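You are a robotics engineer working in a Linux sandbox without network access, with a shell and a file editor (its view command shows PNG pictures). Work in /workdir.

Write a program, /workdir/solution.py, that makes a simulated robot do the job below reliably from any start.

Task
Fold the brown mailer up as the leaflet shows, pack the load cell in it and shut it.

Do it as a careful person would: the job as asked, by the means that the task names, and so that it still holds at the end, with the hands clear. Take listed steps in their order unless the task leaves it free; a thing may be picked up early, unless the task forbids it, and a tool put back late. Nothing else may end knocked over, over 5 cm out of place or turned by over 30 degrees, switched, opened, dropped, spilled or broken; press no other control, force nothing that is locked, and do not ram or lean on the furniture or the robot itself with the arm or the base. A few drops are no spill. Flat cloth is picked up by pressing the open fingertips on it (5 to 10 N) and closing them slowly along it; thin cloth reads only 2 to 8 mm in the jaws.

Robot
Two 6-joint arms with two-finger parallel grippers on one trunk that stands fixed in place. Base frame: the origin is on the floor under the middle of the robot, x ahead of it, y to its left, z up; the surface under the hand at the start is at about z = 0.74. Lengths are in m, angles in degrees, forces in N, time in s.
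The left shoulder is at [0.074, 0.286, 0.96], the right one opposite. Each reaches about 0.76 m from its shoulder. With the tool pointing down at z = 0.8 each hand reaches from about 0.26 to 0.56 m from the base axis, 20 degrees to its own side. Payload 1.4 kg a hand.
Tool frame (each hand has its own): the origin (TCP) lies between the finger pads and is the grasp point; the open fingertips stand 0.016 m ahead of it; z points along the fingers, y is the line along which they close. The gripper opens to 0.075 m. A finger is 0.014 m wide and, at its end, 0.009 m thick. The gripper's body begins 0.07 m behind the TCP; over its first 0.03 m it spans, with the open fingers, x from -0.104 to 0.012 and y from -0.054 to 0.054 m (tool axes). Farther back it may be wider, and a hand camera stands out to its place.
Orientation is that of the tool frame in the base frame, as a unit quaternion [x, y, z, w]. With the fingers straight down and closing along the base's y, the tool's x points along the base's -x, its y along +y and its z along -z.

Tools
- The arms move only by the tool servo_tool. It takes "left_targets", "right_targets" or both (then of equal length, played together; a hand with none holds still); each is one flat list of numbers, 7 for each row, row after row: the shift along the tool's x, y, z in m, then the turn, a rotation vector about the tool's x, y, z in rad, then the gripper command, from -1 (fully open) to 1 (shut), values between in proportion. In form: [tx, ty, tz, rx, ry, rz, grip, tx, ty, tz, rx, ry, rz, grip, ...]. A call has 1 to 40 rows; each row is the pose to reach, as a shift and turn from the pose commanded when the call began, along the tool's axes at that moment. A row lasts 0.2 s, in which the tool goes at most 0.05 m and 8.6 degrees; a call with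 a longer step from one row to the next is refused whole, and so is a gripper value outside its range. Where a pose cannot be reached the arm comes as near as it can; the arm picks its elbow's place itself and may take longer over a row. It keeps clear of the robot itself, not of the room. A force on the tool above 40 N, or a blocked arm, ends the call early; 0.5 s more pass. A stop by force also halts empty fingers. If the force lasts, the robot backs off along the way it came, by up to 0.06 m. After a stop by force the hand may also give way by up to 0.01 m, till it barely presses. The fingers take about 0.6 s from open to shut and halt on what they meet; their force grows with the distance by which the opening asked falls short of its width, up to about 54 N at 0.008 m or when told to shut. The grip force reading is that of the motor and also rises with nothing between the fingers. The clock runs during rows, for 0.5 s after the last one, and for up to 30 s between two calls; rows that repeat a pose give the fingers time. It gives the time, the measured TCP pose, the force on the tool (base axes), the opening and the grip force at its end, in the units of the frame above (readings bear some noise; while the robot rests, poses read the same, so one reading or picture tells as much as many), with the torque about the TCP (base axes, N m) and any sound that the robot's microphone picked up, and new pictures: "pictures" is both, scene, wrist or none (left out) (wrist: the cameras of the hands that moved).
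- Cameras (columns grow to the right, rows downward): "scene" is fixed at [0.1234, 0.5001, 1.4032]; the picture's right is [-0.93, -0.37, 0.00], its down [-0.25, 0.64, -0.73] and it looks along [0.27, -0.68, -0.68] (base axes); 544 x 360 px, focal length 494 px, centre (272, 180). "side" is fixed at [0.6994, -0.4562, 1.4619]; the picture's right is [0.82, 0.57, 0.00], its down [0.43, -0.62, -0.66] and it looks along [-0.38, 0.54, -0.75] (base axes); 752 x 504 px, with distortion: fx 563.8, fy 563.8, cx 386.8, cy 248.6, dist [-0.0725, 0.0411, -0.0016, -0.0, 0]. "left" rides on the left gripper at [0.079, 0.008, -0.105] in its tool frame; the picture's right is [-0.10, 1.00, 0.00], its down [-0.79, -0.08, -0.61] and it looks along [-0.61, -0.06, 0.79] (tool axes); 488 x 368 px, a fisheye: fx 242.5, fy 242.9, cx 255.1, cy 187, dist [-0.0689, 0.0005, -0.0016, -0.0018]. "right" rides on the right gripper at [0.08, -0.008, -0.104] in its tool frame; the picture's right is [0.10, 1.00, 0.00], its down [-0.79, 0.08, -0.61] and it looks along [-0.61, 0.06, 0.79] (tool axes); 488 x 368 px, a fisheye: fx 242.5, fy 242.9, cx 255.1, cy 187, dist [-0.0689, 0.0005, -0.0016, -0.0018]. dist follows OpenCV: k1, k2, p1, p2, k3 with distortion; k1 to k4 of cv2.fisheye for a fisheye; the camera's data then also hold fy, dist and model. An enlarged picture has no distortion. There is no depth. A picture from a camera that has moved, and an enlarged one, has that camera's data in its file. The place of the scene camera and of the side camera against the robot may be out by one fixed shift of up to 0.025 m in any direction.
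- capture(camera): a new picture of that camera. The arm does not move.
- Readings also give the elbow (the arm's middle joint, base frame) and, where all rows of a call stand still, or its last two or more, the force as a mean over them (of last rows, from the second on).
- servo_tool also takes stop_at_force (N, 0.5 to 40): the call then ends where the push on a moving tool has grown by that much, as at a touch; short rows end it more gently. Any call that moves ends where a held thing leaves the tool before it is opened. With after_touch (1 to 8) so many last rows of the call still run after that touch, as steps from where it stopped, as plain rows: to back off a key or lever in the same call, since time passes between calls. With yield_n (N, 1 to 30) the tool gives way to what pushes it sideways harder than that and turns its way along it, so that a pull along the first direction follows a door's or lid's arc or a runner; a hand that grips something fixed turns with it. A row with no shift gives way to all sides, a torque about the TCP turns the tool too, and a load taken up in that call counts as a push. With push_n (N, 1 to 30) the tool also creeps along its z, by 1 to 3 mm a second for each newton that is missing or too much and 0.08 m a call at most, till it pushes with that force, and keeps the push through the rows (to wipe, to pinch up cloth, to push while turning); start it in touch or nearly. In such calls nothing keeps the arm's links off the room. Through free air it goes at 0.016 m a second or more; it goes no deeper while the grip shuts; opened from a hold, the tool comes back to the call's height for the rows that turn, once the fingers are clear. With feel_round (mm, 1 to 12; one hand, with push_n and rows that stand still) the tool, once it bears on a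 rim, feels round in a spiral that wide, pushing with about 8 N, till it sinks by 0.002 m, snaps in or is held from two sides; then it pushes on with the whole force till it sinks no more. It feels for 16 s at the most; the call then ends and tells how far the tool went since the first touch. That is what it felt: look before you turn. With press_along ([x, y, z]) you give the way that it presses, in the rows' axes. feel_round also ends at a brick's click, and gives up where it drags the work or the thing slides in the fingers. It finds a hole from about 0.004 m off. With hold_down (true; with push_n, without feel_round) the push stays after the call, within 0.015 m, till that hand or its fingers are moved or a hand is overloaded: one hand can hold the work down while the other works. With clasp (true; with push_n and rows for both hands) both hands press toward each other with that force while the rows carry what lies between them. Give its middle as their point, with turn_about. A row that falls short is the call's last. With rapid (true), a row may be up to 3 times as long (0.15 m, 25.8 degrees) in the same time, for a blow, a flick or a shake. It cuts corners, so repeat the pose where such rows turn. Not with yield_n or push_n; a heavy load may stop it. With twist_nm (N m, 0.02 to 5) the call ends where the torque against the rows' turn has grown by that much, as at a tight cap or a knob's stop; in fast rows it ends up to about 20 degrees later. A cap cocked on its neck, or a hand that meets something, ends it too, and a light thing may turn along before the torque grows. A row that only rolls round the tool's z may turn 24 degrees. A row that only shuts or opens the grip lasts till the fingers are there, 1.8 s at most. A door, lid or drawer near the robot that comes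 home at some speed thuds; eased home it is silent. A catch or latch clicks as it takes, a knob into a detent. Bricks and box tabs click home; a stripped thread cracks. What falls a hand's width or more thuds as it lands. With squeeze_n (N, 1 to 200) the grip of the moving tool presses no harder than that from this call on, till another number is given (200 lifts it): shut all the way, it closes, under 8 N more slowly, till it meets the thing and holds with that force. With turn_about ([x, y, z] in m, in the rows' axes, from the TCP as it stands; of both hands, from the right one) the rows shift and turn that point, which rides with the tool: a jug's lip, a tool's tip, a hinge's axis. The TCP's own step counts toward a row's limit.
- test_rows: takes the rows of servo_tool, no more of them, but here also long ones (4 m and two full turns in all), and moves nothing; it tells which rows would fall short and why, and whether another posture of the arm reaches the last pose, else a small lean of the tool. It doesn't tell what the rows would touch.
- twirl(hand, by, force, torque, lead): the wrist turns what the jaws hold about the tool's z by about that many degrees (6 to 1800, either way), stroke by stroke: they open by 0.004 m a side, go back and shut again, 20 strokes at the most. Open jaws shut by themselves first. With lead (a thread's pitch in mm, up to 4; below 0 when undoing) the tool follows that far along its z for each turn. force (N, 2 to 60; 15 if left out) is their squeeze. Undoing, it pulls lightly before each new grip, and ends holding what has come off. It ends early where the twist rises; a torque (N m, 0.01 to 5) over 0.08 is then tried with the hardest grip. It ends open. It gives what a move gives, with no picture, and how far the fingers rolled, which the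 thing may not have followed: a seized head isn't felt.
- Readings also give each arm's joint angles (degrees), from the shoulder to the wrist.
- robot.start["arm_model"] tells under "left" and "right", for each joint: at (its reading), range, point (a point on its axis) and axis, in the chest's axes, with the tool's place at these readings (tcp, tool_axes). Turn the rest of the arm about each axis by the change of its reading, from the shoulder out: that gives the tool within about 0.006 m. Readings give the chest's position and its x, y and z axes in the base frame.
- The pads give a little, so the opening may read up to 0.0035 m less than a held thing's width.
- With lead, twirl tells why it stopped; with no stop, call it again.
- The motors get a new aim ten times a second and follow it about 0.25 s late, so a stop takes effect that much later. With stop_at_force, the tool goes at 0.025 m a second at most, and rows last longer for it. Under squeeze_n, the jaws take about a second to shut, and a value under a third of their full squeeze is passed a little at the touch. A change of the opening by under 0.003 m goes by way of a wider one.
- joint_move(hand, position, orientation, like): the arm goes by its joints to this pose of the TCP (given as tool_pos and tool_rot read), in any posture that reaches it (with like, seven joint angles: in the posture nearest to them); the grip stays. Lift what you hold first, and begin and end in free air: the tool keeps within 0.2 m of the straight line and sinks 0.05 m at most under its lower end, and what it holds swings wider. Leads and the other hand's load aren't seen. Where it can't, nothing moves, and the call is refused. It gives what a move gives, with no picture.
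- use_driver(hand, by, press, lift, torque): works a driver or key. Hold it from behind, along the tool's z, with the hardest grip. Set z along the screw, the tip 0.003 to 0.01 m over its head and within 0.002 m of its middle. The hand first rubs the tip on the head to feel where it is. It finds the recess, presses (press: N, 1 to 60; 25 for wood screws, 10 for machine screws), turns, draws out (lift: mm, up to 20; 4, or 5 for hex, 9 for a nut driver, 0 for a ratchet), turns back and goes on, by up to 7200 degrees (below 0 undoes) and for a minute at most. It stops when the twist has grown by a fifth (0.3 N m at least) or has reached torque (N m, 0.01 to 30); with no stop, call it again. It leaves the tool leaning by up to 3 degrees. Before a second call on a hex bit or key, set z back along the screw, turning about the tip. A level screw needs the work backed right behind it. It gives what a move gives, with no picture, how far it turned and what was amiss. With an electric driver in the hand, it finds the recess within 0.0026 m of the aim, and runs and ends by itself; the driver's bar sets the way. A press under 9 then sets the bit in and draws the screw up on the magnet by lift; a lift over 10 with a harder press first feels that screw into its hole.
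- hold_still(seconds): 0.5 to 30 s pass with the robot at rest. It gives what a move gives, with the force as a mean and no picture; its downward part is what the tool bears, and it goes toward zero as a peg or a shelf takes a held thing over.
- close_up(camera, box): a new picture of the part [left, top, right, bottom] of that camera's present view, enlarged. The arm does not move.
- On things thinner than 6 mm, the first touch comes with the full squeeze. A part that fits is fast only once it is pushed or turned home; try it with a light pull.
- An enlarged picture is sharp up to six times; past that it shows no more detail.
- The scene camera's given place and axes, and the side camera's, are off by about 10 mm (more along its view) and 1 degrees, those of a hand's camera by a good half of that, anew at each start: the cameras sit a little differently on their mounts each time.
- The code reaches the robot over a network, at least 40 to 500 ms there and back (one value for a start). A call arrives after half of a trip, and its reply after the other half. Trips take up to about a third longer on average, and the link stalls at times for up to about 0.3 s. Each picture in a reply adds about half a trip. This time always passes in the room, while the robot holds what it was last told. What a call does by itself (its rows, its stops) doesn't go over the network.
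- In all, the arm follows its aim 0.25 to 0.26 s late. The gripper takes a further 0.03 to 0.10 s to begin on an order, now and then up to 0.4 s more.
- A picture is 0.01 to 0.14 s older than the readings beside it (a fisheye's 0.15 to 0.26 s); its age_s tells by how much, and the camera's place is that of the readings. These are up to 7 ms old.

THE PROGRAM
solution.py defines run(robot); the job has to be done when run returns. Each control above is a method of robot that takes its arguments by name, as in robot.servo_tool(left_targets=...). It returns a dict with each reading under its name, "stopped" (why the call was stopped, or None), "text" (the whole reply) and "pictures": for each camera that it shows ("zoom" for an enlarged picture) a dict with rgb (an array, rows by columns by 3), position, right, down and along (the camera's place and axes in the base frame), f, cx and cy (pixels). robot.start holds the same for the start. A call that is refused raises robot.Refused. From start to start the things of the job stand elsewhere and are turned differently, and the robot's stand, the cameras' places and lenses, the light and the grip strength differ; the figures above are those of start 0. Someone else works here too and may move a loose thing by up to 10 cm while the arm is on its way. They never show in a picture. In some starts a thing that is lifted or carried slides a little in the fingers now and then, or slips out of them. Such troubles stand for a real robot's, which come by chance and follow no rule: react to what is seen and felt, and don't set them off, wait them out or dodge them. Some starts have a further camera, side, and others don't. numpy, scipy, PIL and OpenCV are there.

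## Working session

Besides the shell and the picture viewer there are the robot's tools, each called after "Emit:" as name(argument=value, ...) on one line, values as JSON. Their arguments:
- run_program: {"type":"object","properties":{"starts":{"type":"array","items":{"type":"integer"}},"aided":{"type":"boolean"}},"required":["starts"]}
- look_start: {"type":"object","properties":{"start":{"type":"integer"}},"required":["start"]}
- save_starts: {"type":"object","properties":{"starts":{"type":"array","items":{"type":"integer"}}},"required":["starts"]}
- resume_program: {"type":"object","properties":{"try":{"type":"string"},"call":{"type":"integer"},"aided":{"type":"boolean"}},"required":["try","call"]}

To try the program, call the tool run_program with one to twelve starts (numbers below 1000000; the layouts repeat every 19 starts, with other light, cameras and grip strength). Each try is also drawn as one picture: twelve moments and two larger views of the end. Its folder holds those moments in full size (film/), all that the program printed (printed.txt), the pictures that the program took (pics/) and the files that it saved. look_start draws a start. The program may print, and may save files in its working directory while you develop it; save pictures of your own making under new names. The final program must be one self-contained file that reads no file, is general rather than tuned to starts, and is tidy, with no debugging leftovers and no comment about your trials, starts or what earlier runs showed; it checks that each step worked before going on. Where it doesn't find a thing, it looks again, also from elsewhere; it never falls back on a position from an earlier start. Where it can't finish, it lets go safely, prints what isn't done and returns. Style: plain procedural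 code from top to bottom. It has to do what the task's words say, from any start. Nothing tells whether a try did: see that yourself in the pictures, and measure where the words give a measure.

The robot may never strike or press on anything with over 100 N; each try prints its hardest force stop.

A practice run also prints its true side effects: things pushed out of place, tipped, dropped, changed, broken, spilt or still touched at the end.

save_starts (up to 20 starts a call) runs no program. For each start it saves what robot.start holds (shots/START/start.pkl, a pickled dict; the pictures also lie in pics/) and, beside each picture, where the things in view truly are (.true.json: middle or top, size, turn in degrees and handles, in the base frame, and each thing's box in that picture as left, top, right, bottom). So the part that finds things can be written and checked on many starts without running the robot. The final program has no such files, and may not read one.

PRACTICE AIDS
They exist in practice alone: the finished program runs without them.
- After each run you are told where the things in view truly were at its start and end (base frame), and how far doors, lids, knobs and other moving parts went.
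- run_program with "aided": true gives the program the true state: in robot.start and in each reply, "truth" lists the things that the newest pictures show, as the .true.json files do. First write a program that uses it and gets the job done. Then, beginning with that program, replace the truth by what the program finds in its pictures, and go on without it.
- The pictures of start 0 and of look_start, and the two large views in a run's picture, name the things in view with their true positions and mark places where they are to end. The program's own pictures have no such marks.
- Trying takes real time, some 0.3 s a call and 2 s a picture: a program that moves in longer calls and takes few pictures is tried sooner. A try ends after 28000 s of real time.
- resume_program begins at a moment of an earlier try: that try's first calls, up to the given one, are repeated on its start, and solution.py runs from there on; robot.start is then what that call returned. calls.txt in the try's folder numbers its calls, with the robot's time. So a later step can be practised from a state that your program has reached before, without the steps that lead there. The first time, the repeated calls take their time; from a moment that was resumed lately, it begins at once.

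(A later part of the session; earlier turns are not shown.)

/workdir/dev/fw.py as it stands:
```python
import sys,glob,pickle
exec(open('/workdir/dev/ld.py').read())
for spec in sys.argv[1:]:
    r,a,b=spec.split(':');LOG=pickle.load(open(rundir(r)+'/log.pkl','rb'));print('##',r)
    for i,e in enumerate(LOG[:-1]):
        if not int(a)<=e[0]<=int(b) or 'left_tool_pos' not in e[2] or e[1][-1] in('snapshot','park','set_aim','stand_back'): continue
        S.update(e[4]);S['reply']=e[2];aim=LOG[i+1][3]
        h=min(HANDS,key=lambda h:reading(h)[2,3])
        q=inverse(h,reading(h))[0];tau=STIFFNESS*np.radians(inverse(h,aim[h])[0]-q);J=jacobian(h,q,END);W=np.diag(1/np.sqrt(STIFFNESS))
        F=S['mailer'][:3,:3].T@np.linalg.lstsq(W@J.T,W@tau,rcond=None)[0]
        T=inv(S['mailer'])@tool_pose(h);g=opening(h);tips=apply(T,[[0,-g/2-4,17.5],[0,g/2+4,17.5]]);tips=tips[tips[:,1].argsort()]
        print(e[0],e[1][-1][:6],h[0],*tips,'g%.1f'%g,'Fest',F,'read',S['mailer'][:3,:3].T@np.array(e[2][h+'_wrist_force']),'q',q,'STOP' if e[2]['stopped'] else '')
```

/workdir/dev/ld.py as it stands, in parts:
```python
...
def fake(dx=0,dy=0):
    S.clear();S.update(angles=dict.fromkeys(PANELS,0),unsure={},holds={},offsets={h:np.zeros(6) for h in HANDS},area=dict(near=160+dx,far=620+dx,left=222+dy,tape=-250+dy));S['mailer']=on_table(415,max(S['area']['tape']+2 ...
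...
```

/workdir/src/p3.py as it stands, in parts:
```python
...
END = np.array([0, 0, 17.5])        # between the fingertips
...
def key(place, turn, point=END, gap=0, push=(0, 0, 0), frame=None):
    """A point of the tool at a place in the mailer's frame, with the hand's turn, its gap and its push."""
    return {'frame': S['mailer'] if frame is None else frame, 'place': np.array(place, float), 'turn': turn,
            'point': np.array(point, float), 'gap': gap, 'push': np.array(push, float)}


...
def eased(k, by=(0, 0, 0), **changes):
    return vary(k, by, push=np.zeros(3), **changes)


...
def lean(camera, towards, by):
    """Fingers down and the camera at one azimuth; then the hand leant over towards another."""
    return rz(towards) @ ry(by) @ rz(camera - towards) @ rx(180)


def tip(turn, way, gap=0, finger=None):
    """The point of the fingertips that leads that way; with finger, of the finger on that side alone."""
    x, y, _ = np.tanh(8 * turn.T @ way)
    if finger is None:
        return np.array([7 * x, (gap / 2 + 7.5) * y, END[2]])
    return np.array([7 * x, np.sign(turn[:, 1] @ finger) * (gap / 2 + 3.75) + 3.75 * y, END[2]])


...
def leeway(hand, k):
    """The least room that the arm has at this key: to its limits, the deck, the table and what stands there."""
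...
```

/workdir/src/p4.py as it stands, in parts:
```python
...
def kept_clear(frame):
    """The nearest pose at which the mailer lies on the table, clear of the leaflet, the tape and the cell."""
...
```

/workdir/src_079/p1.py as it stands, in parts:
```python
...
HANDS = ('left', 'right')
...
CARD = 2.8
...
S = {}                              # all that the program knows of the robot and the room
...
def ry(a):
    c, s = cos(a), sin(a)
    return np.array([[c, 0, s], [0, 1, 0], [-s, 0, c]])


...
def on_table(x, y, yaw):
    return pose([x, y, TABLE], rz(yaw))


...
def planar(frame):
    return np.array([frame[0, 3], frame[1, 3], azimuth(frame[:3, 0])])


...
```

Emit:
resume_program(try="081_start18", call=76, aided=true)

```text
start 18: the program ran to its end; ended at 212 s after 28 calls; force stops 0; side effects: none; picture: runs/083_start18/film.png
truly, at the start (base frame, m): brown mailer middle [0.419, 0.126, 0.741], turned -120.0 degrees; load cell middle [0.665, -0.032, 0.758], turned 155.0 degrees; brown mailer inside top [0.423, 0.124, 0.743], turned -120.0 degrees; brown mailer right inner wall middle [0.342, -0.006, 0.741], turned to -0.0 degrees (shut 90.0, open 0.0); brown mailer right wall top middle [0.356, 0.017, 0.741], turned to -0.0 degrees (shut 90.0, open 0.0); brown mailer right outer wall middle [0.37, 0.041, 0.741], turned to -0.0 degrees (shut 90.0, open 0.0); brown mailer front wall middle [0.361, 0.16, 0.741], turned to 0.0 degrees (shut 90.0, open 0.0); brown mailer right back ear middle [0.433, 0.015, 0.741], turned to 0.0 degrees (shut 90.0, open 0.0); brown mailer right front ear middle [0.317, 0.083, 0.741], turned to -0.0 degrees (shut 90.0, open 0.0); brown mailer left front ear middle [0.406, 0.236, 0.741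], turned to -0.0 degrees (shut 90.0, open 0.0); brown mailer right lid wing middle [0.496, -0.011, 0.741], turned to 0.0 degrees (shut 90.0, open 0.0); brown mailer left outer wall middle [0.469, 0.21, 0.741], turned to -0.0 degrees (shut 90.0, open 0.0); red cable nut middle [0.535, -0.327, 0.897], turned -90.0 degrees; brown mailer back wall middle [0.479, 0.091, 0.741], turned to -0.0 degrees (shut 90.0, open 0.0); blue head plate middle [0.535, -0.327, 0.869], turned -90.0 degrees; brown mailer left wall top middle [0.483, 0.234, 0.741], turned to -0.0 degrees (shut 90.0, open 0.0)
truly, at the end (base frame, m): brown mailer middle [0.444, 0.113, 0.742], turned -120.0 degrees; load cell middle [0.605, -0.091, 0.758], turned 127.0 degrees; brown mailer inside top [0.448, 0.111, 0.743], turned -120.0 degrees; red cable nut middle [0.535, -0.327, 0.897], turned -90.0 degrees; cable bushing middle [0.535, -0.327, 0.881], turned -90.0 degrees; blue head plate middle [0.535, -0.327, 0.869], turned -90.0 degrees; rubber middle [0.535, -0.327, 0.855], turned -90.0 degrees; neck disc middle [0.535, -0.327, 0.842], turned -90.0 degrees; rubber middle [0.535, -0.327, 0.83], turned -90.0 degrees; neck disc middle [0.535, -0.327, 0.817], turned -90.0 degrees; rubber middle [0.535, -0.327, 0.805], turned -90.0 degrees; neck disc middle [0.535, -0.327, 0.792], turned -90.0 degrees; rubber middle [0.535, -0.327, 0.78], turned -90.0 degrees; brown mailer left front ear middle [0.433, 0.222, 0.75], turned to 0.0 degrees (shut 90.0, open 0.0); brown mailer front wall middle [0.387, 0.146, 0.751], turned to 22.7 degrees (shut 90.0, open 0.0); brown mailer left wall top middle [0.508, 0.221, 0.742], turned to -0.1 degrees (shut 90.0, open 0.0)
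truly, parts that move: brown mailer right inner wall turns from 90 (shut) to 0 (open) degrees: -0 at the start, -0 to -0 on the way, -0 at the end; brown mailer right wall top turns from 90 (shut) to 0 (open) degrees: -0 at the start, -0 to -0 on the way, -0 at the end; brown mailer right outer wall turns from 90 (shut) to 0 (open) degrees: -0 at the start, -0 to 0.9 on the way, 0.7 at the end; brown mailer front wall turns from 90 (shut) to 0 (open) degrees: 0 at the start, 0 to 55.6 on the way, 22.7 at the end; brown mailer right back ear turns from 90 (shut) to 0 (open) degrees: 0 at the start, 0 to 0 on the way, 0 at the end; brown mailer right front ear turns from 90 (shut) to 0 (open) degrees: -0 at the start, -0 to -0 on the way, 0 at the end; brown mailer left front ear turns from 90 (shut) to 0 (open) degrees: -0 at the start, -0 to -0 on the way, 0 at the end; brown mailer right lid wing turns from 90 (shut) to 0 (open) degrees: 0 at the start, 0 to 0 on the way, 0 at the end
```

```bash
cd /workdir && grep -v "left the tool" runs/083*/out.txt | cut -c1-190; python3 dev/fw.py 83.18:60:90
```

```text
== 3 x call 55 t 120.5 
  59 look l [ 417  118 -122] [ 0.6 -9.6 -1.2] front=15/16 q 1.00
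    62 lever_wall:1213 l[ 22 -61  50] g75.1 | front=16 | [416 128 742] -121.0 0
    64 lever_wall:1214 l[ 23 -61  11] g75.1 | front=16 | [416 128 742] -121.0 0
    66 lever_wall:1215 l[ 21 -69   0] g75.1 | front=16 | [415 128 741] -121.0 0
    68 lever_wall:1217 l[ 22 -63   0] g64.1 | front=17 | [415 129 741] -121.0 0
    70 lever_wall:1218 l[ 22 -56  17] g55.3 | front=56 | [415 129 741] -121.0 0
    72 lever_wall:1219 l[ 22 -54  18] g49.7 | front=54 | [419 127 741] -120.0 0
    74 lever_wall:1221 l[ 20 -56  23] g71.9 | front=23 | [444 113 742] -120.0 0
    76 lever_wall:1222 l[ 23 -59  81] g71.9 | front=23 | [444 113 742] -120.0 0
  78 look l [ 445  102 -122] [  0.9 -11.2  -2.1] front=21/23 q 1.00
DONE t 211.8
## 83.18
60 lever_ l [  22. -102.   78.] [ 23. -19.  79.] g75.1 Fest [-0. -0. -0.] read [0. 0. 1.] q [ 22.  23. 111.  47.  91.  83.] 
61 lever_ l [  22. -103.   50.] [ 22. -20.  50.] g75.1 Fest [ 0.  0. -1.] read [0. 1. 0.] q [ 22.  27. 113.  41.  91.  83.] 
63 lever_ l [  22. -103.   11.] [ 23. -20.  11.] g75.1 Fest [-0.  0. -1.] read [ 0. -1.  1.] q [ 22.  32. 116.  33.  91.  83.] 
65 lever_ l [  21. -111.    1.] [ 21. -28.  -1.] g75.1 Fest [ -0.  -2. -14.] read [-0.  2. 14.] q [ 22.  34. 116.  32.  92.  83.] 
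67 lever_ l [ 22. -99.   1.] [ 22. -27.   0.] g64.1 Fest [ -0.  -0. -14.] read [-1. -5. 14.] q [ 22.  34. 116.  32.  92.  83.] 
69 lever_ l [ 22. -84.  31.] [ 22. -27.   3.] g55.3 Fest [ -0.   1. -14.] read [ 1. -6. 14.] q [23. 56. 76. 75. 95. 85.] 
71 lever_ l [ 22. -78.  32.] [ 22. -29.   3.] g49.7 Fest [ -0.   2. -16.] read [ 0. -6. 16.] q [24. 61. 68. 82. 95. 86.] 
73 lever_ l [ 20. -92.  41.] [ 20. -20.   6.] g71.9 Fest [0. 0. 1.] read [1. 1. 0.] q [23. 55. 76. 75. 95. 85.] 
75 lever_ l [ 23. -99.  81.] [ 23. -19.  81.] g71.9 Fest [-0. -0.  1.] read [-2.  8. -1.] q [ 22.  23. 110.  48.  92.  83.] 
```

```bash
cd /workdir && cat > /tmp/t2.py <<'EOF'
exec(open('/workdir/dev/ld.py').read())
A={14:((240,208,-66),(-36,148,428,532)),9:((247,26,-53),(-244,164,224,556)),16:((356,103,-56),(-140,196,324,564)),6:((283,232,-118),(-100,160,368,572)),7:((331,88,-96),(-80,156,380,596)),0:((294,-34,-102),(-244,148,220,616)),11:((316,95,161),(-200,164,268,564))}
def hk(x,y,camera,by,sg,frame):
    turn=lean(camera,90,by)@ry(sg)
    return key((x,y,CARD),turn,(tip(turn,-Z)[0]*(sg!=0),np.sign(turn[1,1])*38.5,END[2]),62,-15*Z,frame)
def room(h,x,c,sg,f):
    ks=[hk(x,y,c,by,sg,f) for y,by in((-30,-3),(-44,28),(-17,26))];r=99
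    for k in ks+[eased(ks[0],70*Z)]:
        r=min(r,leeway(h,k))
        if r<-5: break
    return r
for n,(p,a) in A.items():
    fake();S['area']=dict(zip(('tape','near','left','far'),a));S['cell']=np.array([min(a[3]-55,600),a[0]])
    fr=[kept_clear(on_table(p[0]+x,p[1]+y,p[2])) for x in (0,60,160) for y in range(-180,181,60)]
    for sg in (0,15,-15,30,-30):
        b=max((room(h,x,c,sg,f),h,x,c,tuple(planar(f).round())) for f in fr for h in HANDS for x in(45,-45) for c in(0,180))
        print(n,sg,'%.0f'%b[0],b[1:4],np.array(b[4]),end=' | ')
    print()
EOF
python3 /tmp/t2.py
```

```text
14 0 -13 ('right', 45, 180) [300. 122. -66.] | 14 15 -8 ('left', 45, 180) [300. 117. -66.] | 14 -15 -12 ('left', -45, 0) [300. 268. -66.] | 14 30 5 ('left', 45, 180) [301. 158. -66.] | 14 -30 -12 ('left', 45, 180) [240. 328. -66.] | 
9 0 12 ('left', 45, 180) [340.  26. -53.] | 9 15 31 ('left', 45, 180) [340. 154. -53.] | 9 -15 3 ('left', 45, 180) [340. -34. -53.] | 9 30 5 ('right', 45, 180) [340.  86. -53.] | 9 -30 3 ('right', 45, 0) [340. -34. -53.] | 
16 0 15 ('left', 45, 180) [343.  39. -56.] | 16 15 31 ('left', 45, 180) [343. 254. -56.] | 16 -15 1 ('right', 45, 180) [343.  51. -56.] | 16 30 5 ('right', 45, 180) [343. 103. -56.] | 16 -30 3 ('left', 45, 180) [343.  43. -56.] | 
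6 0 8 ('left', -45, 0) [ 344.  298. -118.] | 6 15 31 ('left', -45, 0) [ 344.  298. -118.] | 6 -15 5 ('right', -45, 0) [ 338.   97. -118.] | 6 30 5 ('left', 45, 0) [ 344.  298. -118.] | 6 -30 5 ('right', -45, 0) [ 344.  113. -118.] | 
7 0 19 ('right', 45, 0) [359.  89. -96.] | 7 15 18 ('left', -45, 180) [359.  92. -96.] | 7 -15 17 ('right', 45, 0) [359. 148. -96.] | 7 30 5 ('left', 45, 180) [359. 268. -96.] | 7 -30 26 ('right', -45, 0) [359. 148. -96.] | 
0 0 42 ('right', -45, 0) [ 378.  -75. -102.] | 0 15 31 ('right', 45, 0) [ 378.  -75. -102.] | 0 -15 38 ('right', -45, 0) [ 378.   26. -102.] | 0 30 5 ('right', 45, 0) [ 371.  -86. -102.] | 0 -30 40 ('right', -45, 0) [ 378.   86. -102.] | 
11 0 40 ('left', -45, 0) [316.   0. 161.] | 11 15 31 ('right', -45, 180) [373.  35. 161.] | 11 -15 49 ('left', -45, 0) [371.   0. 161.] | 11 30 5 ('right', 45, 0) [315.   0. 161.] | 11 -30 46 ('right', -45, 0) [373.   3. 161.] | 
```

```bash
cd /workdir; ls; wc -l src/*.py; cat src/p1.py
```

```text
ang.py
b.sh
crop.py
dev
dryall.sh
last.sh
lg.py
mk.py
pics
runs
sheet.py
shots
solution.py
src
src_073
src_078
src_079
start0
tools_rect.py
tr.sh
  116 src/harness.py
  292 src/p1.py
  268 src/p2.py
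  473 src/p3.py
  898 src/p4.py
 2047 total
"""Fold a flat mailer (FEFCO 0427) as its leaflet shows, pack the load cell in it and shut it.

Lengths are in mm, angles in degrees, forces in N. The mailer's own frame lies under the middle of its
base, with x to its right, y towards the lid and z up. The hand cameras find the mailer and the angles of
its creases by fitting a model of it to their pictures; the same fit checks each fold.
"""
from functools import lru_cache
from itertools import product

import cv2
import numpy as np
from numpy.linalg import inv, norm
from scipy.optimize import least_squares
from scipy.spatial.transform import Rotation

HANDS = ('left', 'right')
OTHER = {'left': 'right', 'right': 'left'}
SIDE = {'left': -1, 'right': 1}     # the side of the mailer that a hand works on
TAG = {'left': 'L', 'right': 'R'}
TABLE = 740
CARD = 2.8
CELL_RADIUS, CELL_HEIGHT, CELL_WEIGHT = 26, 36, 4

S = {}                              # all that the program knows of the robot and the room


class Trouble(Exception):
    """A step did not go as meant."""


# ---------------------------------------------------------------- geometry

def cos(a):
    return np.cos(np.radians(a))


def sin(a):
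    return np.sin(np.radians(a))


def rx(a):
    c, s = cos(a), sin(a)
    return np.array([[1, 0, 0], [0, c, -s], [0, s, c]])


def ry(a):
    c, s = cos(a), sin(a)
    return np.array([[c, 0, s], [0, 1, 0], [-s, 0, c]])


def rz(a):
    c, s = cos(a), sin(a)
    return np.array([[c, -s, 0], [s, c, 0], [0, 0, 1]])


def spin(vector):
    return cv2.Rodrigues(np.radians(np.array(vector, float)))[0]


def spin_of(turn):
    return np.degrees(Rotation.from_matrix(turn).as_rotvec())


def pose(place, turn=np.eye(3)):
    matrix = np.eye(4)
    matrix[:3, :3], matrix[:3, 3] = turn, place
    return matrix


def twist(v):
    return pose(v[:3], spin(v[3:6]))


def apply(matrix, points):
    return np.asarray(points) @ matrix[:3, :3].T + matrix[:3, 3]


def on_table(x, y, yaw):
    return pose([x, y, TABLE], rz(yaw))


def azimuth(v):
    return np.degrees(np.arctan2(v[1], v[0]))


def planar(frame):
    return np.array([frame[0, 3], frame[1, 3], azimuth(frame[:3, 0])])


def wrap(a):
    return (a + 180) % 360 - 180


def unit(v):
    return v / (norm(v, axis=-1, keepdims=True) + 1e-9)


# ---------------------------------------------------------------- the arms

LIMITS = np.array([[-148, 173], [-88, 118], [2, 175], [-88, 88], [2, 178], [-118, 118]], float)
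STIFFNESS = np.array([80, 80, 80, 10, 10, 10]) * 1000.0     # N mm a radian
LINKS = np.array([[0, 0, 264], [-60, 0, 245], [0, 0, 74]])
WRIST_TO_TOOL = np.array([44.1, 0, 166.3])
ARM_RADIUS = 42


def shoulder(hand):
    return np.array([60, -300 * SIDE[hand], 960])


def forward(hand, q):
    """The tool's pose at these joint angles."""
    s = SIDE[hand]
    turn = rz(s * q[0])
    place = shoulder(hand) + turn @ [20, 0, 0]
    for angle, link in zip(q[1:4], LINKS):
        turn = turn @ ry(angle)
        place = place + turn @ link
    turn = turn @ rx(s * (q[4] - 90)) @ rz(s * q[5])
    return pose(place + turn @ WRIST_TO_TOOL, turn)


def inverse(hand, tool):
    """The joint angles for this pose of the tool, and how far they stay from the arm's limits."""
    s = SIDE[hand]
    wrist = tool[:3, 3] - tool[:3, :3] @ WRIST_TO_TOOL - shoulder(hand)
    heading = azimuth(wrist)
    turn = rz(-heading) @ tool[:3, :3]
    pitch = azimuth([turn[2, 2], turn[0, 2]]) % 360
    roll = -np.degrees(np.arcsin(np.clip(turn[1, 2], -1, 1)))
    rest = rx(-roll) @ ry(-pitch) @ turn
    out = np.hypot(*wrist[:2]) - 20 - LINKS[2, 2] * sin(pitch)
    up = wrist[2] - LINKS[2, 2] * cos(pitch)
    upper, fore = norm(LINKS[:2], axis=1)
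    stretch = (out ** 2 + up ** 2 - upper ** 2 - fore ** 2) / (2 * upper * fore)
    bend = np.degrees(np.arccos(np.clip(stretch, -1, 1)))
    lift = azimuth([up, out]) - azimuth([upper + fore * cos(bend), fore * sin(bend)])
    elbow = bend + azimuth([LINKS[1, 2], -LINKS[1, 0]])
    q = np.array([s * heading, lift, elbow, pitch - lift - elbow, 90 + s * roll, s * azimuth(rest[:, 0])])
    return q, min((q - LIMITS[:, 0]).min(), (LIMITS[:, 1] - q).min(), (0.985 - stretch) * 200)


def jacobian(hand, q, point):
    here = apply(forward(hand, q), point)
    moved = [apply(forward(hand, q + 0.01 * step), point) for step in np.eye(6)]
    return (np.array(moved) - here).T / np.radians(0.01)


@lru_cache
def hand_boxes(gap):
    """The hand as boxes in the tool's frame (middles and half sizes): fingers, body, wrist and camera."""
    slices = ((-7, 4, 17, 7.5), (-20, -8, 4, 8.5), (-34, -20, -8, 11), (-52, -32, -20, 15),
              (-78, -44, -32, 20), (-104, -64, -44, 23))
    boxes = [(x, 8, *sorted([s * gap / 2, s * (gap / 2 + thick)]), z0, z1)
             for x, z0, z1, thick in slices for s in (-1, 1)]
    boxes += [(-104, 12, -54, 54, -86, -64), (-98, -14, -29, 29, -112, -86), (-73, -15, -29, 29, -240, -112),
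              (-15, 80, -12, 12, -122, -110), (72, 104, -22, 22, -131, -99)]
    boxes = np.reshape(boxes, (-1, 3, 2))
    return boxes.mean(2), np.ptp(boxes, axis=2) / 2


def arm_points(hand, tool):
    """Middles of balls that make up the forearm and the wrist."""
    q = inverse(hand, tool)[0]
    turn = rz(SIDE[hand] * q[0])
    joints = [shoulder(hand) + turn @ [20, 0, 0]]
    for angle, link in zip(q[1:4], LINKS):
        turn = turn @ ry(angle)
        joints.append(joints[-1] + turn @ link)
    return np.array([*np.linspace(joints[1], joints[2], 7), joints[3] + turn @ [-65, 0, 0],
                     joints[3] + turn @ [-50, 0, -45]])


def hand_corners(tool, gap):
    middles, halves = hand_boxes(gap)
    return apply(tool, middles[:, None] + halves[:, None] * np.array(list(product((-1, 1), repeat=3))))


def box_distance(points, middles, halves):
    outside = abs(points[:, None] - middles) - halves
    return (norm(np.maximum(outside, 0), axis=2) + np.minimum(outside.max(2), 0)).min()


def reading(hand):
    reply = S['reply']
    return pose(np.array(reply[hand + '_tool_pos']) * 1000,
                Rotation.from_quat(reply[hand + '_tool_rot']).as_matrix())


def corrected(hand, tool):
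    """Where the tool truly is when it reads so, by the calibrated joint offsets."""
    return forward(hand, inverse(hand, tool)[0] + S['offsets'][hand])


def tool_pose(hand):
    return corrected(hand, reading(hand))


def opening(hand):
    return S['reply'][hand + '_opening'] * 1000


# ---------------------------------------------------------------- the mailer

def mirror(outline):
    return [(-x, y) for x, y in outline[::-1]]


def lay_out_panels():
    """Each panel of the flat blank: its parent, a point and the axis of its crease, and its outline."""
    middle = {
        'base': (None, 0, 1, [(73.2, -44), (73.2, 44)]),
        'front': ('base', -44, -1, [(0.1, -81.5), (5.4, -83), (9.4, -86.9), (10.9, -92.4), (70.2, -92.4),
                                    (70.2, -44)]),
        'back': ('base', 44, 1, [(70.2, 44), (70.2, 93.2)]),
        'lid': ('back', 93.2, 1, [(62.3, 93.2), (62.3, 177.6)]),
        'flap': ('lid', 177.6, 1, [(57.2, 177.6), (57.2, 199), (55.6, 207), (51, 213.8), (44.3, 218.4),
                                   (36.2, 220)])}
    paired = {
        'outer': ('base', 73.2, [(73.2, -44), (79, -45.4), (122.3, -45.4), (122.3, 45.4), (79, 45.4),
                                 (73.2, 44)]),
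        'top': ('outer', 122.3, [(122.3, -41.2), (129.2, -41.2), (129.2, 41.2), (122.3, 41.2)]),
        'inner': ('top', 129.2, [(129.2, -41.2), (175.7, -38.4), (175.7, -10), (178.7, -8), (178.7, 8),
                                 (175.7, 10), (175.7, 38.4), (129.2, 41.2)]),
        'frontear': ('front', 70.2, [(70.2, -90.2), (84.5, -89.5), (109.6, -75), (109.6, -50.5), (106, -47),
                                     (70.2, -47)]),
        'backear': ('back', 70.2, [(70.2, 47), (106, 47), (109.6, 50.5), (109.6, 75.5), (84.5, 90),
                                   (70.2, 90.8)]),
        'wing': ('lid', 62.3, [(62.3, 95.8), (69, 97), (76, 101), (83, 107), (89.5, 113.5), (96, 122),
                               (101.8, 131.5), (101.8, 157), (62.3, 170.5)])}
    panels = {name: (parent, np.array([0, y, 0]), np.array([way, 0, 0]), np.array(half + mirror(half)))
              for name, (parent, y, way, half) in middle.items()}
    for (name, (parent, x, outline)), hand in product(paired.items(), HANDS):
        s, tag = SIDE[hand], TAG[hand]
        panels[name + tag] = (parent if parent in middle else parent + tag, np.array([s * x, 0, 0]),
                              np.array([0, -s, 0]), np.array(outline if s > 0 else mirror(outline)))
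    return panels


def rim_points(spacing):
    """Points all along the panels' outlines: place, the step along the outline there, and the panel."""
    places, steps, owners = [], [], []
    for index, (_, _, _, outline) in enumerate(PANELS.values()):
        outline = np.c_[outline, np.zeros(len(outline))]
        for a, b in zip(outline, np.roll(outline, -1, 0)):
            count = max(1, int(norm(b - a) / spacing))
            places += [a + (b - a) * (i + 0.5) / count for i in range(count)]
            steps += [(b - a) / count] * count
            owners += [index] * count
    return np.array(places), np.array(steps), np.array(owners)


PANELS = lay_out_panels()
FINE_RIM, COARSE_RIM = rim_points(4), rim_points(10)
STENCIL_ORIGIN = np.array([200, 150])
STENCILS = np.array([cv2.fillPoly(np.zeros((800, 800), np.uint8),
                                  [np.int32((outline + STENCIL_ORIGIN) * 16)], 1, shift=3)
                     for _, _, _, outline in PANELS.values()])


def panel_frames(angles):
    """For each panel, the pose that takes it from the flat blank to its place at these crease angles."""
    frames = {'base': pose([0, 0, CARD / 2])}
    for name, (parent, point, axis, _) in PANELS.items():
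        if parent:
            turn = spin(axis * angles.get(name, 0))
            frames[name] = frames[parent] @ pose(point - turn @ point, turn)
    return frames


def placed_panels(frame, angles):
    return frame @ np.array(list(panel_frames(angles).values()))


def place_points(frames, points, owners):
    return np.einsum('nij,nj->ni', frames[owners, :3, :3], points) + frames[owners, :3, 3]


def first_hit(frames, points, faces):
    """Where rays from the origin first meet card; 1 is at the given points, infinity is nowhere."""
    back = inv(frames)
    eye, rays = back[:, :3, 3], points @ back[:, :3, :3].transpose(0, 2, 1)
    nearest = np.full(len(points), np.inf)
    for face in faces:
        along = (face - eye[:, 2:]) / np.where(abs(rays[..., 2]) < 1e-6, 1e-6, rays[..., 2])
        spot = np.clip((eye[:, None, :2] + along[..., None] * rays[..., :2] + STENCIL_ORIGIN) * 2 + 0.5, 0, 799)
        column, row = spot.astype(int).transpose(2, 0, 1)
        met = (STENCILS[np.arange(len(frames))[:, None], row, column] > 0) & (along > 0)
        nearest = np.minimum(nearest, np.where(met, along, np.inf).min(0))
    return nearest
```

```bash
cd /workdir; cat src/p3.py
```

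```text
# ---------------------------------------------------------------- key poses

END = np.array([0, 0, 17.5])        # between the fingertips
X, Y, Z = np.eye(3)
FLOOR_PLAN = on_table(0, 0, 0)
NUDGES = [spin(2 * unit(np.array(axis))) for axis in product((-1, 0, 1), repeat=3)]
DETOURS = [(0, 0, 0), (0, 0, 35), (0, 40, 15), (-40, 0, 20), (0, 0, 80), (0, 80, 40), (-50, 50, 60)]
DECK = np.array([[0, 0, 860]]), np.array([[207, 410, 25]])      # the robot's own deck, as a box
DECK_EDGES = np.array(list(product([207], range(-410, 411, 20), (835, 885))))


def key(place, turn, point=END, gap=0, push=(0, 0, 0), frame=None):
    """A point of the tool at a place in the mailer's frame, with the hand's turn, its gap and its push."""
    return {'frame': S['mailer'] if frame is None else frame, 'place': np.array(place, float), 'turn': turn,
            'point': np.array(point, float), 'gap': gap, 'push': np.array(push, float)}


def key_at(tool, gap):
    return key((0, 0, 0), np.eye(3), (0, 0, 0), gap, frame=tool)


def vary(k, by=(0, 0, 0), **changes):
    return {**k, 'place': k['place'] + by, **changes}


def eased(k, by=(0, 0, 0), **changes):
    return vary(k, by, push=np.zeros(3), **changes)


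def backed(k, distance, up=0):
    return eased(k, up * Z - distance * k['turn'][:, 2])


def tilted(k, pivot, turn, by=(0, 0, 0)):
    """This key, turned about a point of the mailer and shifted."""
    return vary(k, frame=k['frame'] @ pose(pivot - turn @ pivot + by, turn))


def key_pose(k):
    return k['frame'] @ pose(k['place'] - k['turn'] @ k['point'], k['turn'])


def lean(camera, towards, by):
    """Fingers down and the camera at one azimuth; then the hand leant over towards another."""
    return rz(towards) @ ry(by) @ rz(camera - towards) @ rx(180)


def tip(turn, way, gap=0, finger=None):
    """The point of the fingertips that leads that way; with finger, of the finger on that side alone."""
    x, y, _ = np.tanh(8 * turn.T @ way)
    if finger is None:
        return np.array([7 * x, (gap / 2 + 7.5) * y, END[2]])
    return np.array([7 * x, np.sign(turn[:, 1] @ finger) * (gap / 2 + 3.75) + 3.75 * y, END[2]])


def on_panel(name, x, y, angles, off=0):
    """A point of the flat blank's underside, or that far off it, as it lies now; and the way it folds."""
    frame = panel_frames(angles)[name]
    return apply(frame, [x, y, -CARD / 2 - off]), frame[:3, 2]


def touch(name, x, y, angles, turn, off=0, force=0, gap=0, finger=None):
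    place, way = on_panel(name, x, y, angles, off)
    return key(place, turn, tip(turn, way, gap, finger), gap, force * way)


def fingertips(hand, point=END):
    return apply(inv(S['mailer']) @ tool_pose(hand), point)


def joints_for(hand, k):
    """The joint angles to ask for, so that the soft arm comes to this key and pushes as it says; and their margin."""
    q, margin = inverse(hand, key_pose(k))
    if k['push'].any():
        q = q + np.degrees(jacobian(hand, q, k['point']).T @ k['frame'][:3, :3] @ k['push'] / STIFFNESS)
    q = q - S['offsets'][hand]
    return q, min(margin + 3, inverse(hand, forward(hand, q))[1], (q - LIMITS[:, 0]).min(), (LIMITS[:, 1] - q).min())


def command(hand, k):
    """The pose to ask for at this key. At the edge of the arm's reach, the hand is turned as little as will do."""
    for _ in range(12):
        q, margin = joints_for(hand, k)
        if margin > 2:
            return forward(hand, q)
        k = max((vary(k, turn=turn @ k['turn']) for turn in NUDGES), key=lambda trial: joints_for(hand, trial)[1])
    raise Trouble(f'the {hand} hand cannot reach')


def leeway(hand, k):
    """The least room that the arm has at this key: to its limits, the deck, the table and what stands there."""
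    tool, area = key_pose(k), S['area']
    q, margin = joints_for(hand, k)
    if margin < -4:
        return 3 * margin
    corners = hand_corners(tool, k['gap'])
    every, body = corners.reshape(-1, 3), corners[10:].reshape(-1, 3)
    _, y, height = (body - TABLE * Z).T
    beyond_tape = np.maximum(height - 190, (height - (area['tape'] - 50 - y)) / 1.4)
    leaflet = area['far'] + 0.3 * (every[:, 2] - TABLE) - every[:, 0]
    deck = [min(box_distance(hand_corners(there, k['gap']).reshape(-1, 3), *DECK),
                box_distance(apply(inv(there), DECK_EDGES), *hand_boxes(k['gap'])))
            for there in (tool, forward(hand, q))]
    return min(3 * margin, *deck, height.min() + 5, beyond_tape.min() + 10, leaflet.min())


def between_arms(hand, tool, gap):
    """The distance from this arm, with its tool at this pose, to the other arm."""
    other = OTHER[hand]
    arms = [(tool, gap, arm_points(hand, tool)), (tool_pose(other), opening(other), arm_points(other, tool_pose(other)))]
    distances = [norm(arms[0][2][:, None] - arms[1][2], axis=2).min() - 2 * ARM_RADIUS]
    for (mine, my_gap, _), (theirs, their_gap, balls) in (arms, arms[::-1]):
        corners = hand_corners(theirs, their_gap).reshape(-1, 3)
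        distances += [box_distance(apply(inv(mine), corners), *hand_boxes(my_gap)),
                      box_distance(apply(inv(mine), balls), *hand_boxes(my_gap)) - ARM_RADIUS]
    return min(distances)


def room_by_card(k):
    places, _, owners = COARSE_RIM
    card = place_points(placed_panels(inv(key_pose(k)) @ S['mailer'], S['angles']), places, owners)
    return box_distance(card, *hand_boxes(k['gap']))


def room_beside(hand, k):
    """The distance from this key's arm to the other arm, and from its hand to the mailer."""
    return min(room_by_card(k), between_arms(hand, key_pose(k), k['gap']))


def room_for(hand, keys):
    return min(leeway(hand, k) for k in keys)


# ---------------------------------------------------------------- motion

def note(reply):
    S['reply'] = reply
    S['clicked'] |= 'click' in str(reply.get('heard'))
    return reply


def set_aim(hand, aim):
    """Go to this pose by the joints, which also settles what the commanded pose is after a stop."""
    try:
        note(S['robot'].joint_move(hand=hand, position=(aim[:3, 3] / 1000).tolist(),
                                   orientation=Rotation.from_matrix(aim[:3, :3]).as_quat().tolist()))
        S['aim'][hand] = aim
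        S['adrift'].discard(hand)
    except S['robot'].Refused:
        S['aim'][hand] = reading(hand)
        S['adrift'].add(hand)


def play(paths, **options):
    """Run a list of (pose, gap) rows for each hand named."""
    length = max(map(len, paths.values()))
    paths = {hand: rows + rows[-1:] * (length - len(rows)) for hand, rows in paths.items()}
    count, targets = min(length, 40), {}
    for hand, rows in paths.items():
        steps = [(inv(S['aim'][hand]) @ aim, gap) for aim, gap in rows[:count]]
        targets[hand + '_targets'] = [float(x) for step, gap in steps for x in (
            *step[:3, 3] / 1000, *np.radians(spin_of(step[:3, :3])), np.clip(1 - gap / 37.5, -1, 1))]
    try:
        reply = note(S['robot'].servo_tool(pictures='none', **targets, **options))
    except S['robot'].Refused as refusal:
        raise Trouble(f'a move was refused: {refusal}')
    stop = reply['stopped']
    if stop and 'left the tool' not in stop:        # card that gives way in the jaws is told as a lost hold
        for hand in HANDS:
            S['gap'][hand] = opening(hand)
            set_aim(hand, reading(hand))
        raise Trouble(stop)
    done = int(stop.split('row ')[1].split()[0]) if stop else count
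    for hand, rows in paths.items():
        S['aim'][hand], S['gap'][hand] = rows[done - 1]
    for hand in HANDS:
        if stop or any(name.startswith(hand) and 'out of reach' in name for name in reply):
            set_aim(hand, S['aim'][hand])
    done -= bool(stop)
    if done < length:
        return play({hand: rows[done:] for hand, rows in paths.items()}, **options)
    return reply


def straight_rows(hand, keys, step=30, turn=7, hold=0):
    rows, start, gap = [], S['aim'][hand], S['gap'][hand]
    for k in keys:
        goal = command(hand, k)
        shift, swing = goal[:3, 3] - start[:3, 3], spin_of(start[:3, :3].T @ goal[:3, :3])
        count = max(1, int(np.ceil(max(norm(shift) / step, norm(swing) / turn))))
        rows += [(pose(start[:3, 3] + u * shift, start[:3, :3] @ spin(u * swing)), gap + u * (k['gap'] - gap))
                 for u in np.arange(1, count + 1) / count]
        start, gap = goal, k['gap']
    return rows + rows[-1:] * hold


def move(hand, *keys, step=30, turn=7, hold=0, **options):
    return play({hand: straight_rows(hand, keys, step, turn, hold)}, **options)


def move_both(keys, step=30, turn=7, hold=0, **options):
    return play({hand: straight_rows(hand, [k], step, turn, hold) for hand, k in keys.items()}, **options)


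def settle(hand, k, way, **options):
    """Go to this key, and make up for what the joints' friction leaves the hand short of it along one way."""
    asked = k
    for _ in range(3):
        move(hand, asked, hold=2, **options)
        error = (apply(inv(k['frame']) @ tool_pose(hand), k['point']) - k['place']) @ way
        if abs(error) < 2:
            break
        asked = vary(asked, -np.clip(error, -5, 5) * way)


def travel(hand, k, hold=1, **options):
    """Through free air, with all joints turning evenly; the path is raised or bowed out where it lacks room."""
    start, goal = S['aim'][hand], command(hand, k)
    a, b = inverse(hand, start)[0], inverse(hand, goal)[0]

    def along(u, detour):
        here = forward(hand, a + u * (b - a)) if u < 1 else goal.copy()
        here[2, 3] = max(here[2, 3], start[2, 3] + u * (goal[2, 3] - start[2, 3]))
        here[:3, 3] += min(1, 1.5 * sin(180 * u)) * np.array(detour) * [1, -SIDE[hand], 1]
        return here

    def room(detour):
        keys = [key_at(corrected(hand, along(u, detour)), max(k['gap'], S['gap'][hand]))
                for u in np.linspace(0.1, 0.9, 9)]
        return min(12, *[min(room_beside(hand, there), 2 * leeway(hand, there) - 6) for there in keys])

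    detour = DETOURS[0]
    if S['mailer'] is not None and room(detour) < 12:
        detour = max(DETOURS, key=lambda detour: room(detour) - norm(detour) / 30)
    rows, last = [], start
    for u in np.linspace(0, 1, 201):
        here = along(u, detour)
        change = inv(last) @ here
        if u == 1 or norm(change[:3, 3]) > 36 or np.trace(change[:3, :3]) < 1 + 2 * cos(6.5):
            rows.append((here, k['gap']))
            last = here
    play({hand: rows + rows[-1:] * hold}, **options)
    if hand in S['adrift']:
        set_aim(hand, goal)


def wait(seconds):
    note(S['robot'].hold_still(seconds=seconds))


def park_key(hand):
    return key((280, -360 * SIDE[hand], 250), lean(180, 0, 0), END, 75, frame=FLOOR_PLAN)


def park(hand):
    travel(hand, park_key(hand), 0, squeeze_n=200)


def pinch_shut(hand, k, what, squeeze=45):
    """Close the fingers at this key and make sure that one sheet of card is between them."""
    move(hand, eased(k, gap=0), hold=1, squeeze_n=squeeze)
    if not 0.7 < opening(hand) < 4.5:
        raise Trouble(f'the {hand} hand missed the {what}')


def stand_back():
    """Open the fingers a little, draw them out along their own length and take both hands away."""
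    S['holds'].clear()
    for hand in HANDS:
        try:
            k = key_at(tool_pose(hand), min(opening(hand) + 20, 75))
            if k['frame'][2, 3] < TABLE + 190:
                move(hand, k, hold=2, squeeze_n=200)
                out = backed(k, 60)
                move(hand, out, step=15)
                move(hand, vary(out, k['frame'][2, :3] * 60))
            park(hand)
        except Trouble:
            set_aim(hand, key_pose(park_key(hand)))


# ---------------------------------------------------------------- looking

def towards_shoulder(hand, place):
    return azimuth(shoulder(hand)[:2] - place[:2])


def sight_keys(hand, target, options, least=25):
    """Of these (camera, towards, by, distance), those from which the hand can look at a place on the table."""
    home = towards_shoulder(hand, target)
    for camera, towards, by, distance in options:
        point = S['mounts'][hand][:3, 3] + distance * np.array([-sin(22), 0, cos(22)])
        k = key(target - TABLE * Z, lean(home + camera, home + towards, by), point, 75, frame=FLOOR_PLAN)
        if leeway(hand, k) > least and (S['mailer'] is None or room_beside(hand, k) > 35):
            yield k


def glance(hand):
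    return make_view(hand, S['robot'].capture(camera=hand)['pictures'][hand])


def snapshot(hand, k):
    travel(hand, k, 2, squeeze_n=200)
    return glance(hand)


def expect(spread, **angles):
    """Note the angles that creases should now have, and how far off they may be."""
    S['angles'].update(angles)
    S['unsure'].update(dict.fromkeys(angles, spread))


def suspect(*states):
    """Note other states, as crease angles, in which the mailer may be found."""
    S['maybe'] = states


def fit_mailer(view, slack):
    """The share of the silhouette that agrees, the pose and the crease angles that suit this view best."""
    loose = ('front', 'back', 'lid', 'flap', 'outerL', 'outerR', 'wingL', 'wingR')
    spreads = {**{name: 5 for name in loose if S['angles'][name]}, **S['unsure']}
    fits = [rough_fit(view, S['mailer'], {**S['angles'], **state}, spreads, slack) for state in ({}, *S['maybe'])]
    _, frame, angles = max(fits, key=lambda fit: fit[0])
    frame, angles, share = fine_fit(view, frame, angles, list(spreads))
    return share, on_table(*planar(frame)), angles


def look(hand, slack=10):
    """Measure the mailer's pose and its doubtful creases with this hand's camera; in doubt, from elsewhere too."""
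    s, seen, fits = SIDE[hand], [], []
    target = apply(S['mailer'], [0, 10, 35 if S['angles']['back'] > 30 else 0])
    options = [(s * camera, s * towards, by, distance) for distance in (280, 330, 390)
               for camera, towards in ((40, 10), (10, 10), (40, 40), (-30, -10), (-70, 0), (80, 0))
               for by in (12, 25, 0, 40)]
    for k in sight_keys(hand, target, options):
        if all(norm(key_pose(k)[:3, 3] - place) > 45 for place in seen):
            seen.append(key_pose(k)[:3, 3])
            view = snapshot(hand, k)
            fits.append((*fit_mailer(view, slack), view))
            if fits[-1][0] < 0.6:
                fits.append((*fit_mailer(view, 40), view))
            if fits[-1][0] > 0.86 - 0.06 * len(seen) or len(seen) == 3:
                break
    share, frame, angles, view = max(fits, key=lambda fit: fit[0], default=(0, None, None, None))
    if share < 0.6:
        raise Trouble('the mailer cannot be made out')
    S.update(mailer=frame, angles=angles, unsure={}, maybe=())
    return view


def survey():
    """Raise the hands, and find the blank and the free part of the table."""
    for hand in HANDS:
        k = key_at(reading(hand), 75)
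        move(hand, backed(k, max(TABLE + 250 - k['frame'][2, 3], 0)))
        park(hand)
        set_aim(hand, S['aim'][hand])
    for inwards, by in ((60, 0), (170, 10), (120, 25)):
        views = [snapshot(hand, vary(park_key(hand), (3 * by, SIDE[hand] * inwards, 0), turn=lean(180, 180, by)))
                 for hand in HANDS]
        frame, share = max((find_blank([view]) for view in views), key=lambda found: found[1])
        area = find_work_area(views)
        if share > 0.55 and area:
            S.update(mailer=frame, area=area)
            return
    raise Trouble('the blank is not in sight')


def spread_out(hand, keys, count):
    """So many of these keys, as unlike in the arm's joints as can be, in an order that keeps moves short."""
    joints = np.array([inverse(hand, key_pose(k))[0] for k in keys]) * [2, 2, 2, 1, 1, 0.6]
    chosen = [0]
    while len(chosen) < min(count, len(keys)):
        chosen.append(norm(joints[:, None] - joints[chosen], axis=2).min(1).argmax())
    return [keys[i] for i in sorted(chosen, key=lambda i: joints[i, 5])]


def find_fingertip(grey, guess):
    left, top = np.round(guess).astype(int) - [30, 32]
    window = cv2.resize(grey[top:top + 80, left:left + 60], None, fx=4, fy=4, interpolation=cv2.INTER_CUBIC)
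    threshold = (np.percentile(window[-40:], 15) + np.percentile(window[:100], 40)) / 2
    _, labels, stats, _ = cv2.connectedComponentsWithStats(np.uint8(window < threshold))
    rows, columns = np.nonzero(labels == 1 + stats[1:, cv2.CC_STAT_AREA].argmax())
    return np.array([columns[rows < rows.min() + 6].mean() + 0.5, rows.min() + 0.5]) / 4 - 0.5 + [left, top]


def solve_calibration(sightings):
    """Joint offsets and camera mounts with which all views agree on one blank that lies on the table."""
    open_tips = np.array([[5, -38.5, 16], [5, 38.5, 16]])
    lenses, tips = {view['hand']: view['lens'] for view, _ in sightings}, {}
    for hand in HANDS:
        grey = np.median([view['grey'] for view, _ in sightings if view['hand'] == hand], 0)
        guesses = project(lenses[hand], apply(inv(S['stated mounts'][hand]), open_tips))
        tips[hand] = np.array([find_fingertip(grey, guess) for guess in guesses])
    spread = np.array([30, 30, 6] + ([2] * 6 + [6, 6, 9] + [0.6] * 3) * 2)

    def unpack(v):
        parts = dict(zip(HANDS, v[3:].reshape(2, 12)))
        return (S['mailer'] @ pose([v[0], v[1], 0], rz(v[2])), {hand: parts[hand][:6] for hand in HANDS},
                {hand: S['stated mounts'][hand] @ twist(parts[hand][6:]) for hand in HANDS})

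    def residuals(v):
        frame, offsets, mounts = unpack(v)
        errors = []
        for view, seen in sightings:
            tool = forward(view['hand'], view['joints'] + offsets[view['hand']])
            error, end = tool @ mounts[view['hand']] @ seen @ inv(frame), apply(tool, END)
            errors += [*(apply(error, end) - end), *spin_of(error[:3, :3]) * 4]
        for hand in HANDS:
            errors += list(3 * (project(lenses[hand], apply(inv(mounts[hand]), open_tips)) - tips[hand]).ravel())
        return np.r_[errors, 0.7 * v / spread]

    result = least_squares(residuals, np.zeros(27), loss='soft_l1', f_scale=1.5, x_scale=spread)
    return *unpack(result.x), abs(result.fun[:6 * len(sightings)]).max()


def calibrate():
    """Use the flat blank as a target, to learn how far joints and cameras are from what they read."""
    options = [(towards + camera, towards, by, distance) for distance, camera, towards, by in
               product((260, 320), (0, -50, 50), (0, -45, 45), (10, -5, 25, 40))]
    sightings = []
    for hand, count in (('left', 6), ('right', 6), ('left', 1)):
        park(OTHER[hand])
        keys = list(sight_keys(hand, apply(S['mailer'], [0, 35, 0]), options))
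        for k in spread_out(hand, keys, count) if keys else []:
            view = snapshot(hand, k)
            frame, _, share = fine_fit(view, find_blank([view])[0], {}, [], level=False)
            if share > 0.75:
                sightings.append((view, inv(camera_pose(view)) @ frame))
                S['mailer'] = on_table(*planar(frame))
    views = [view for view, _ in sightings]
    if any(sum(view['hand'] == hand for view in views) < 4 for hand in HANDS):
        raise Trouble('too few good views of the blank')
    frame, offsets, mounts, worst = solve_calibration(sightings)
    if worst > 8:
        raise Trouble('the views of the blank do not agree')
    S.update(mailer=frame, offsets=offsets, mounts=mounts)
    S['area'] = find_work_area(views) or S['area']
    S['cell'] = find_disc(views, cell_ground(), CELL_HEIGHT)[0]


def cell_ground():
    area, xs, ys = S['area'], GRID[:, 0, 0], GRID[0, :, 1]
    return GRID[(xs > area['near'] - 30) & (xs < area['far'] + 20)][:, (ys > area['tape'] - 190) & (ys < area['left'] + 30)]


def cell_seen_near(view, place, within, least=0.6):
    """Whether this view shows the cell's top so near to a place; if so, the cell's place is brought up to date."""
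    reach = within + 42
    grid = place + np.mgrid[-reach:reach + 1, -reach:reach + 1].transpose(1, 2, 0)
    spot, score = find_disc([view], grid, CELL_HEIGHT)
    found = score > least and norm(spot - place) < within
    if found:
        S['cell'] = spot
    return found


def look_for_cell(hand):
    """Find the cell's top from close by; if it is not where it was, search the table and look again."""
    options = [(camera, 0, by, distance) for distance in (230, 290, 350) for by in (0, 12, 25, 40)
               for camera in (45, -45, 0, 90, -90)]
    middle = np.array([(S['area']['near'] + S['area']['far']) / 2, S['area']['tape'] + 60])
    for overview in (False, False, True, False):
        place = middle if overview else S['cell']
        k = next(sight_keys(hand, np.r_[place, TABLE + CELL_HEIGHT], options[40:] if overview else options), None)
        if k:
            view = snapshot(hand, k)
            if cell_seen_near(view, place, 25):
                return
            S['cell'] = find_disc([view], cell_ground(), CELL_HEIGHT)[0]
    raise Trouble('the load cell is not in sight')
```

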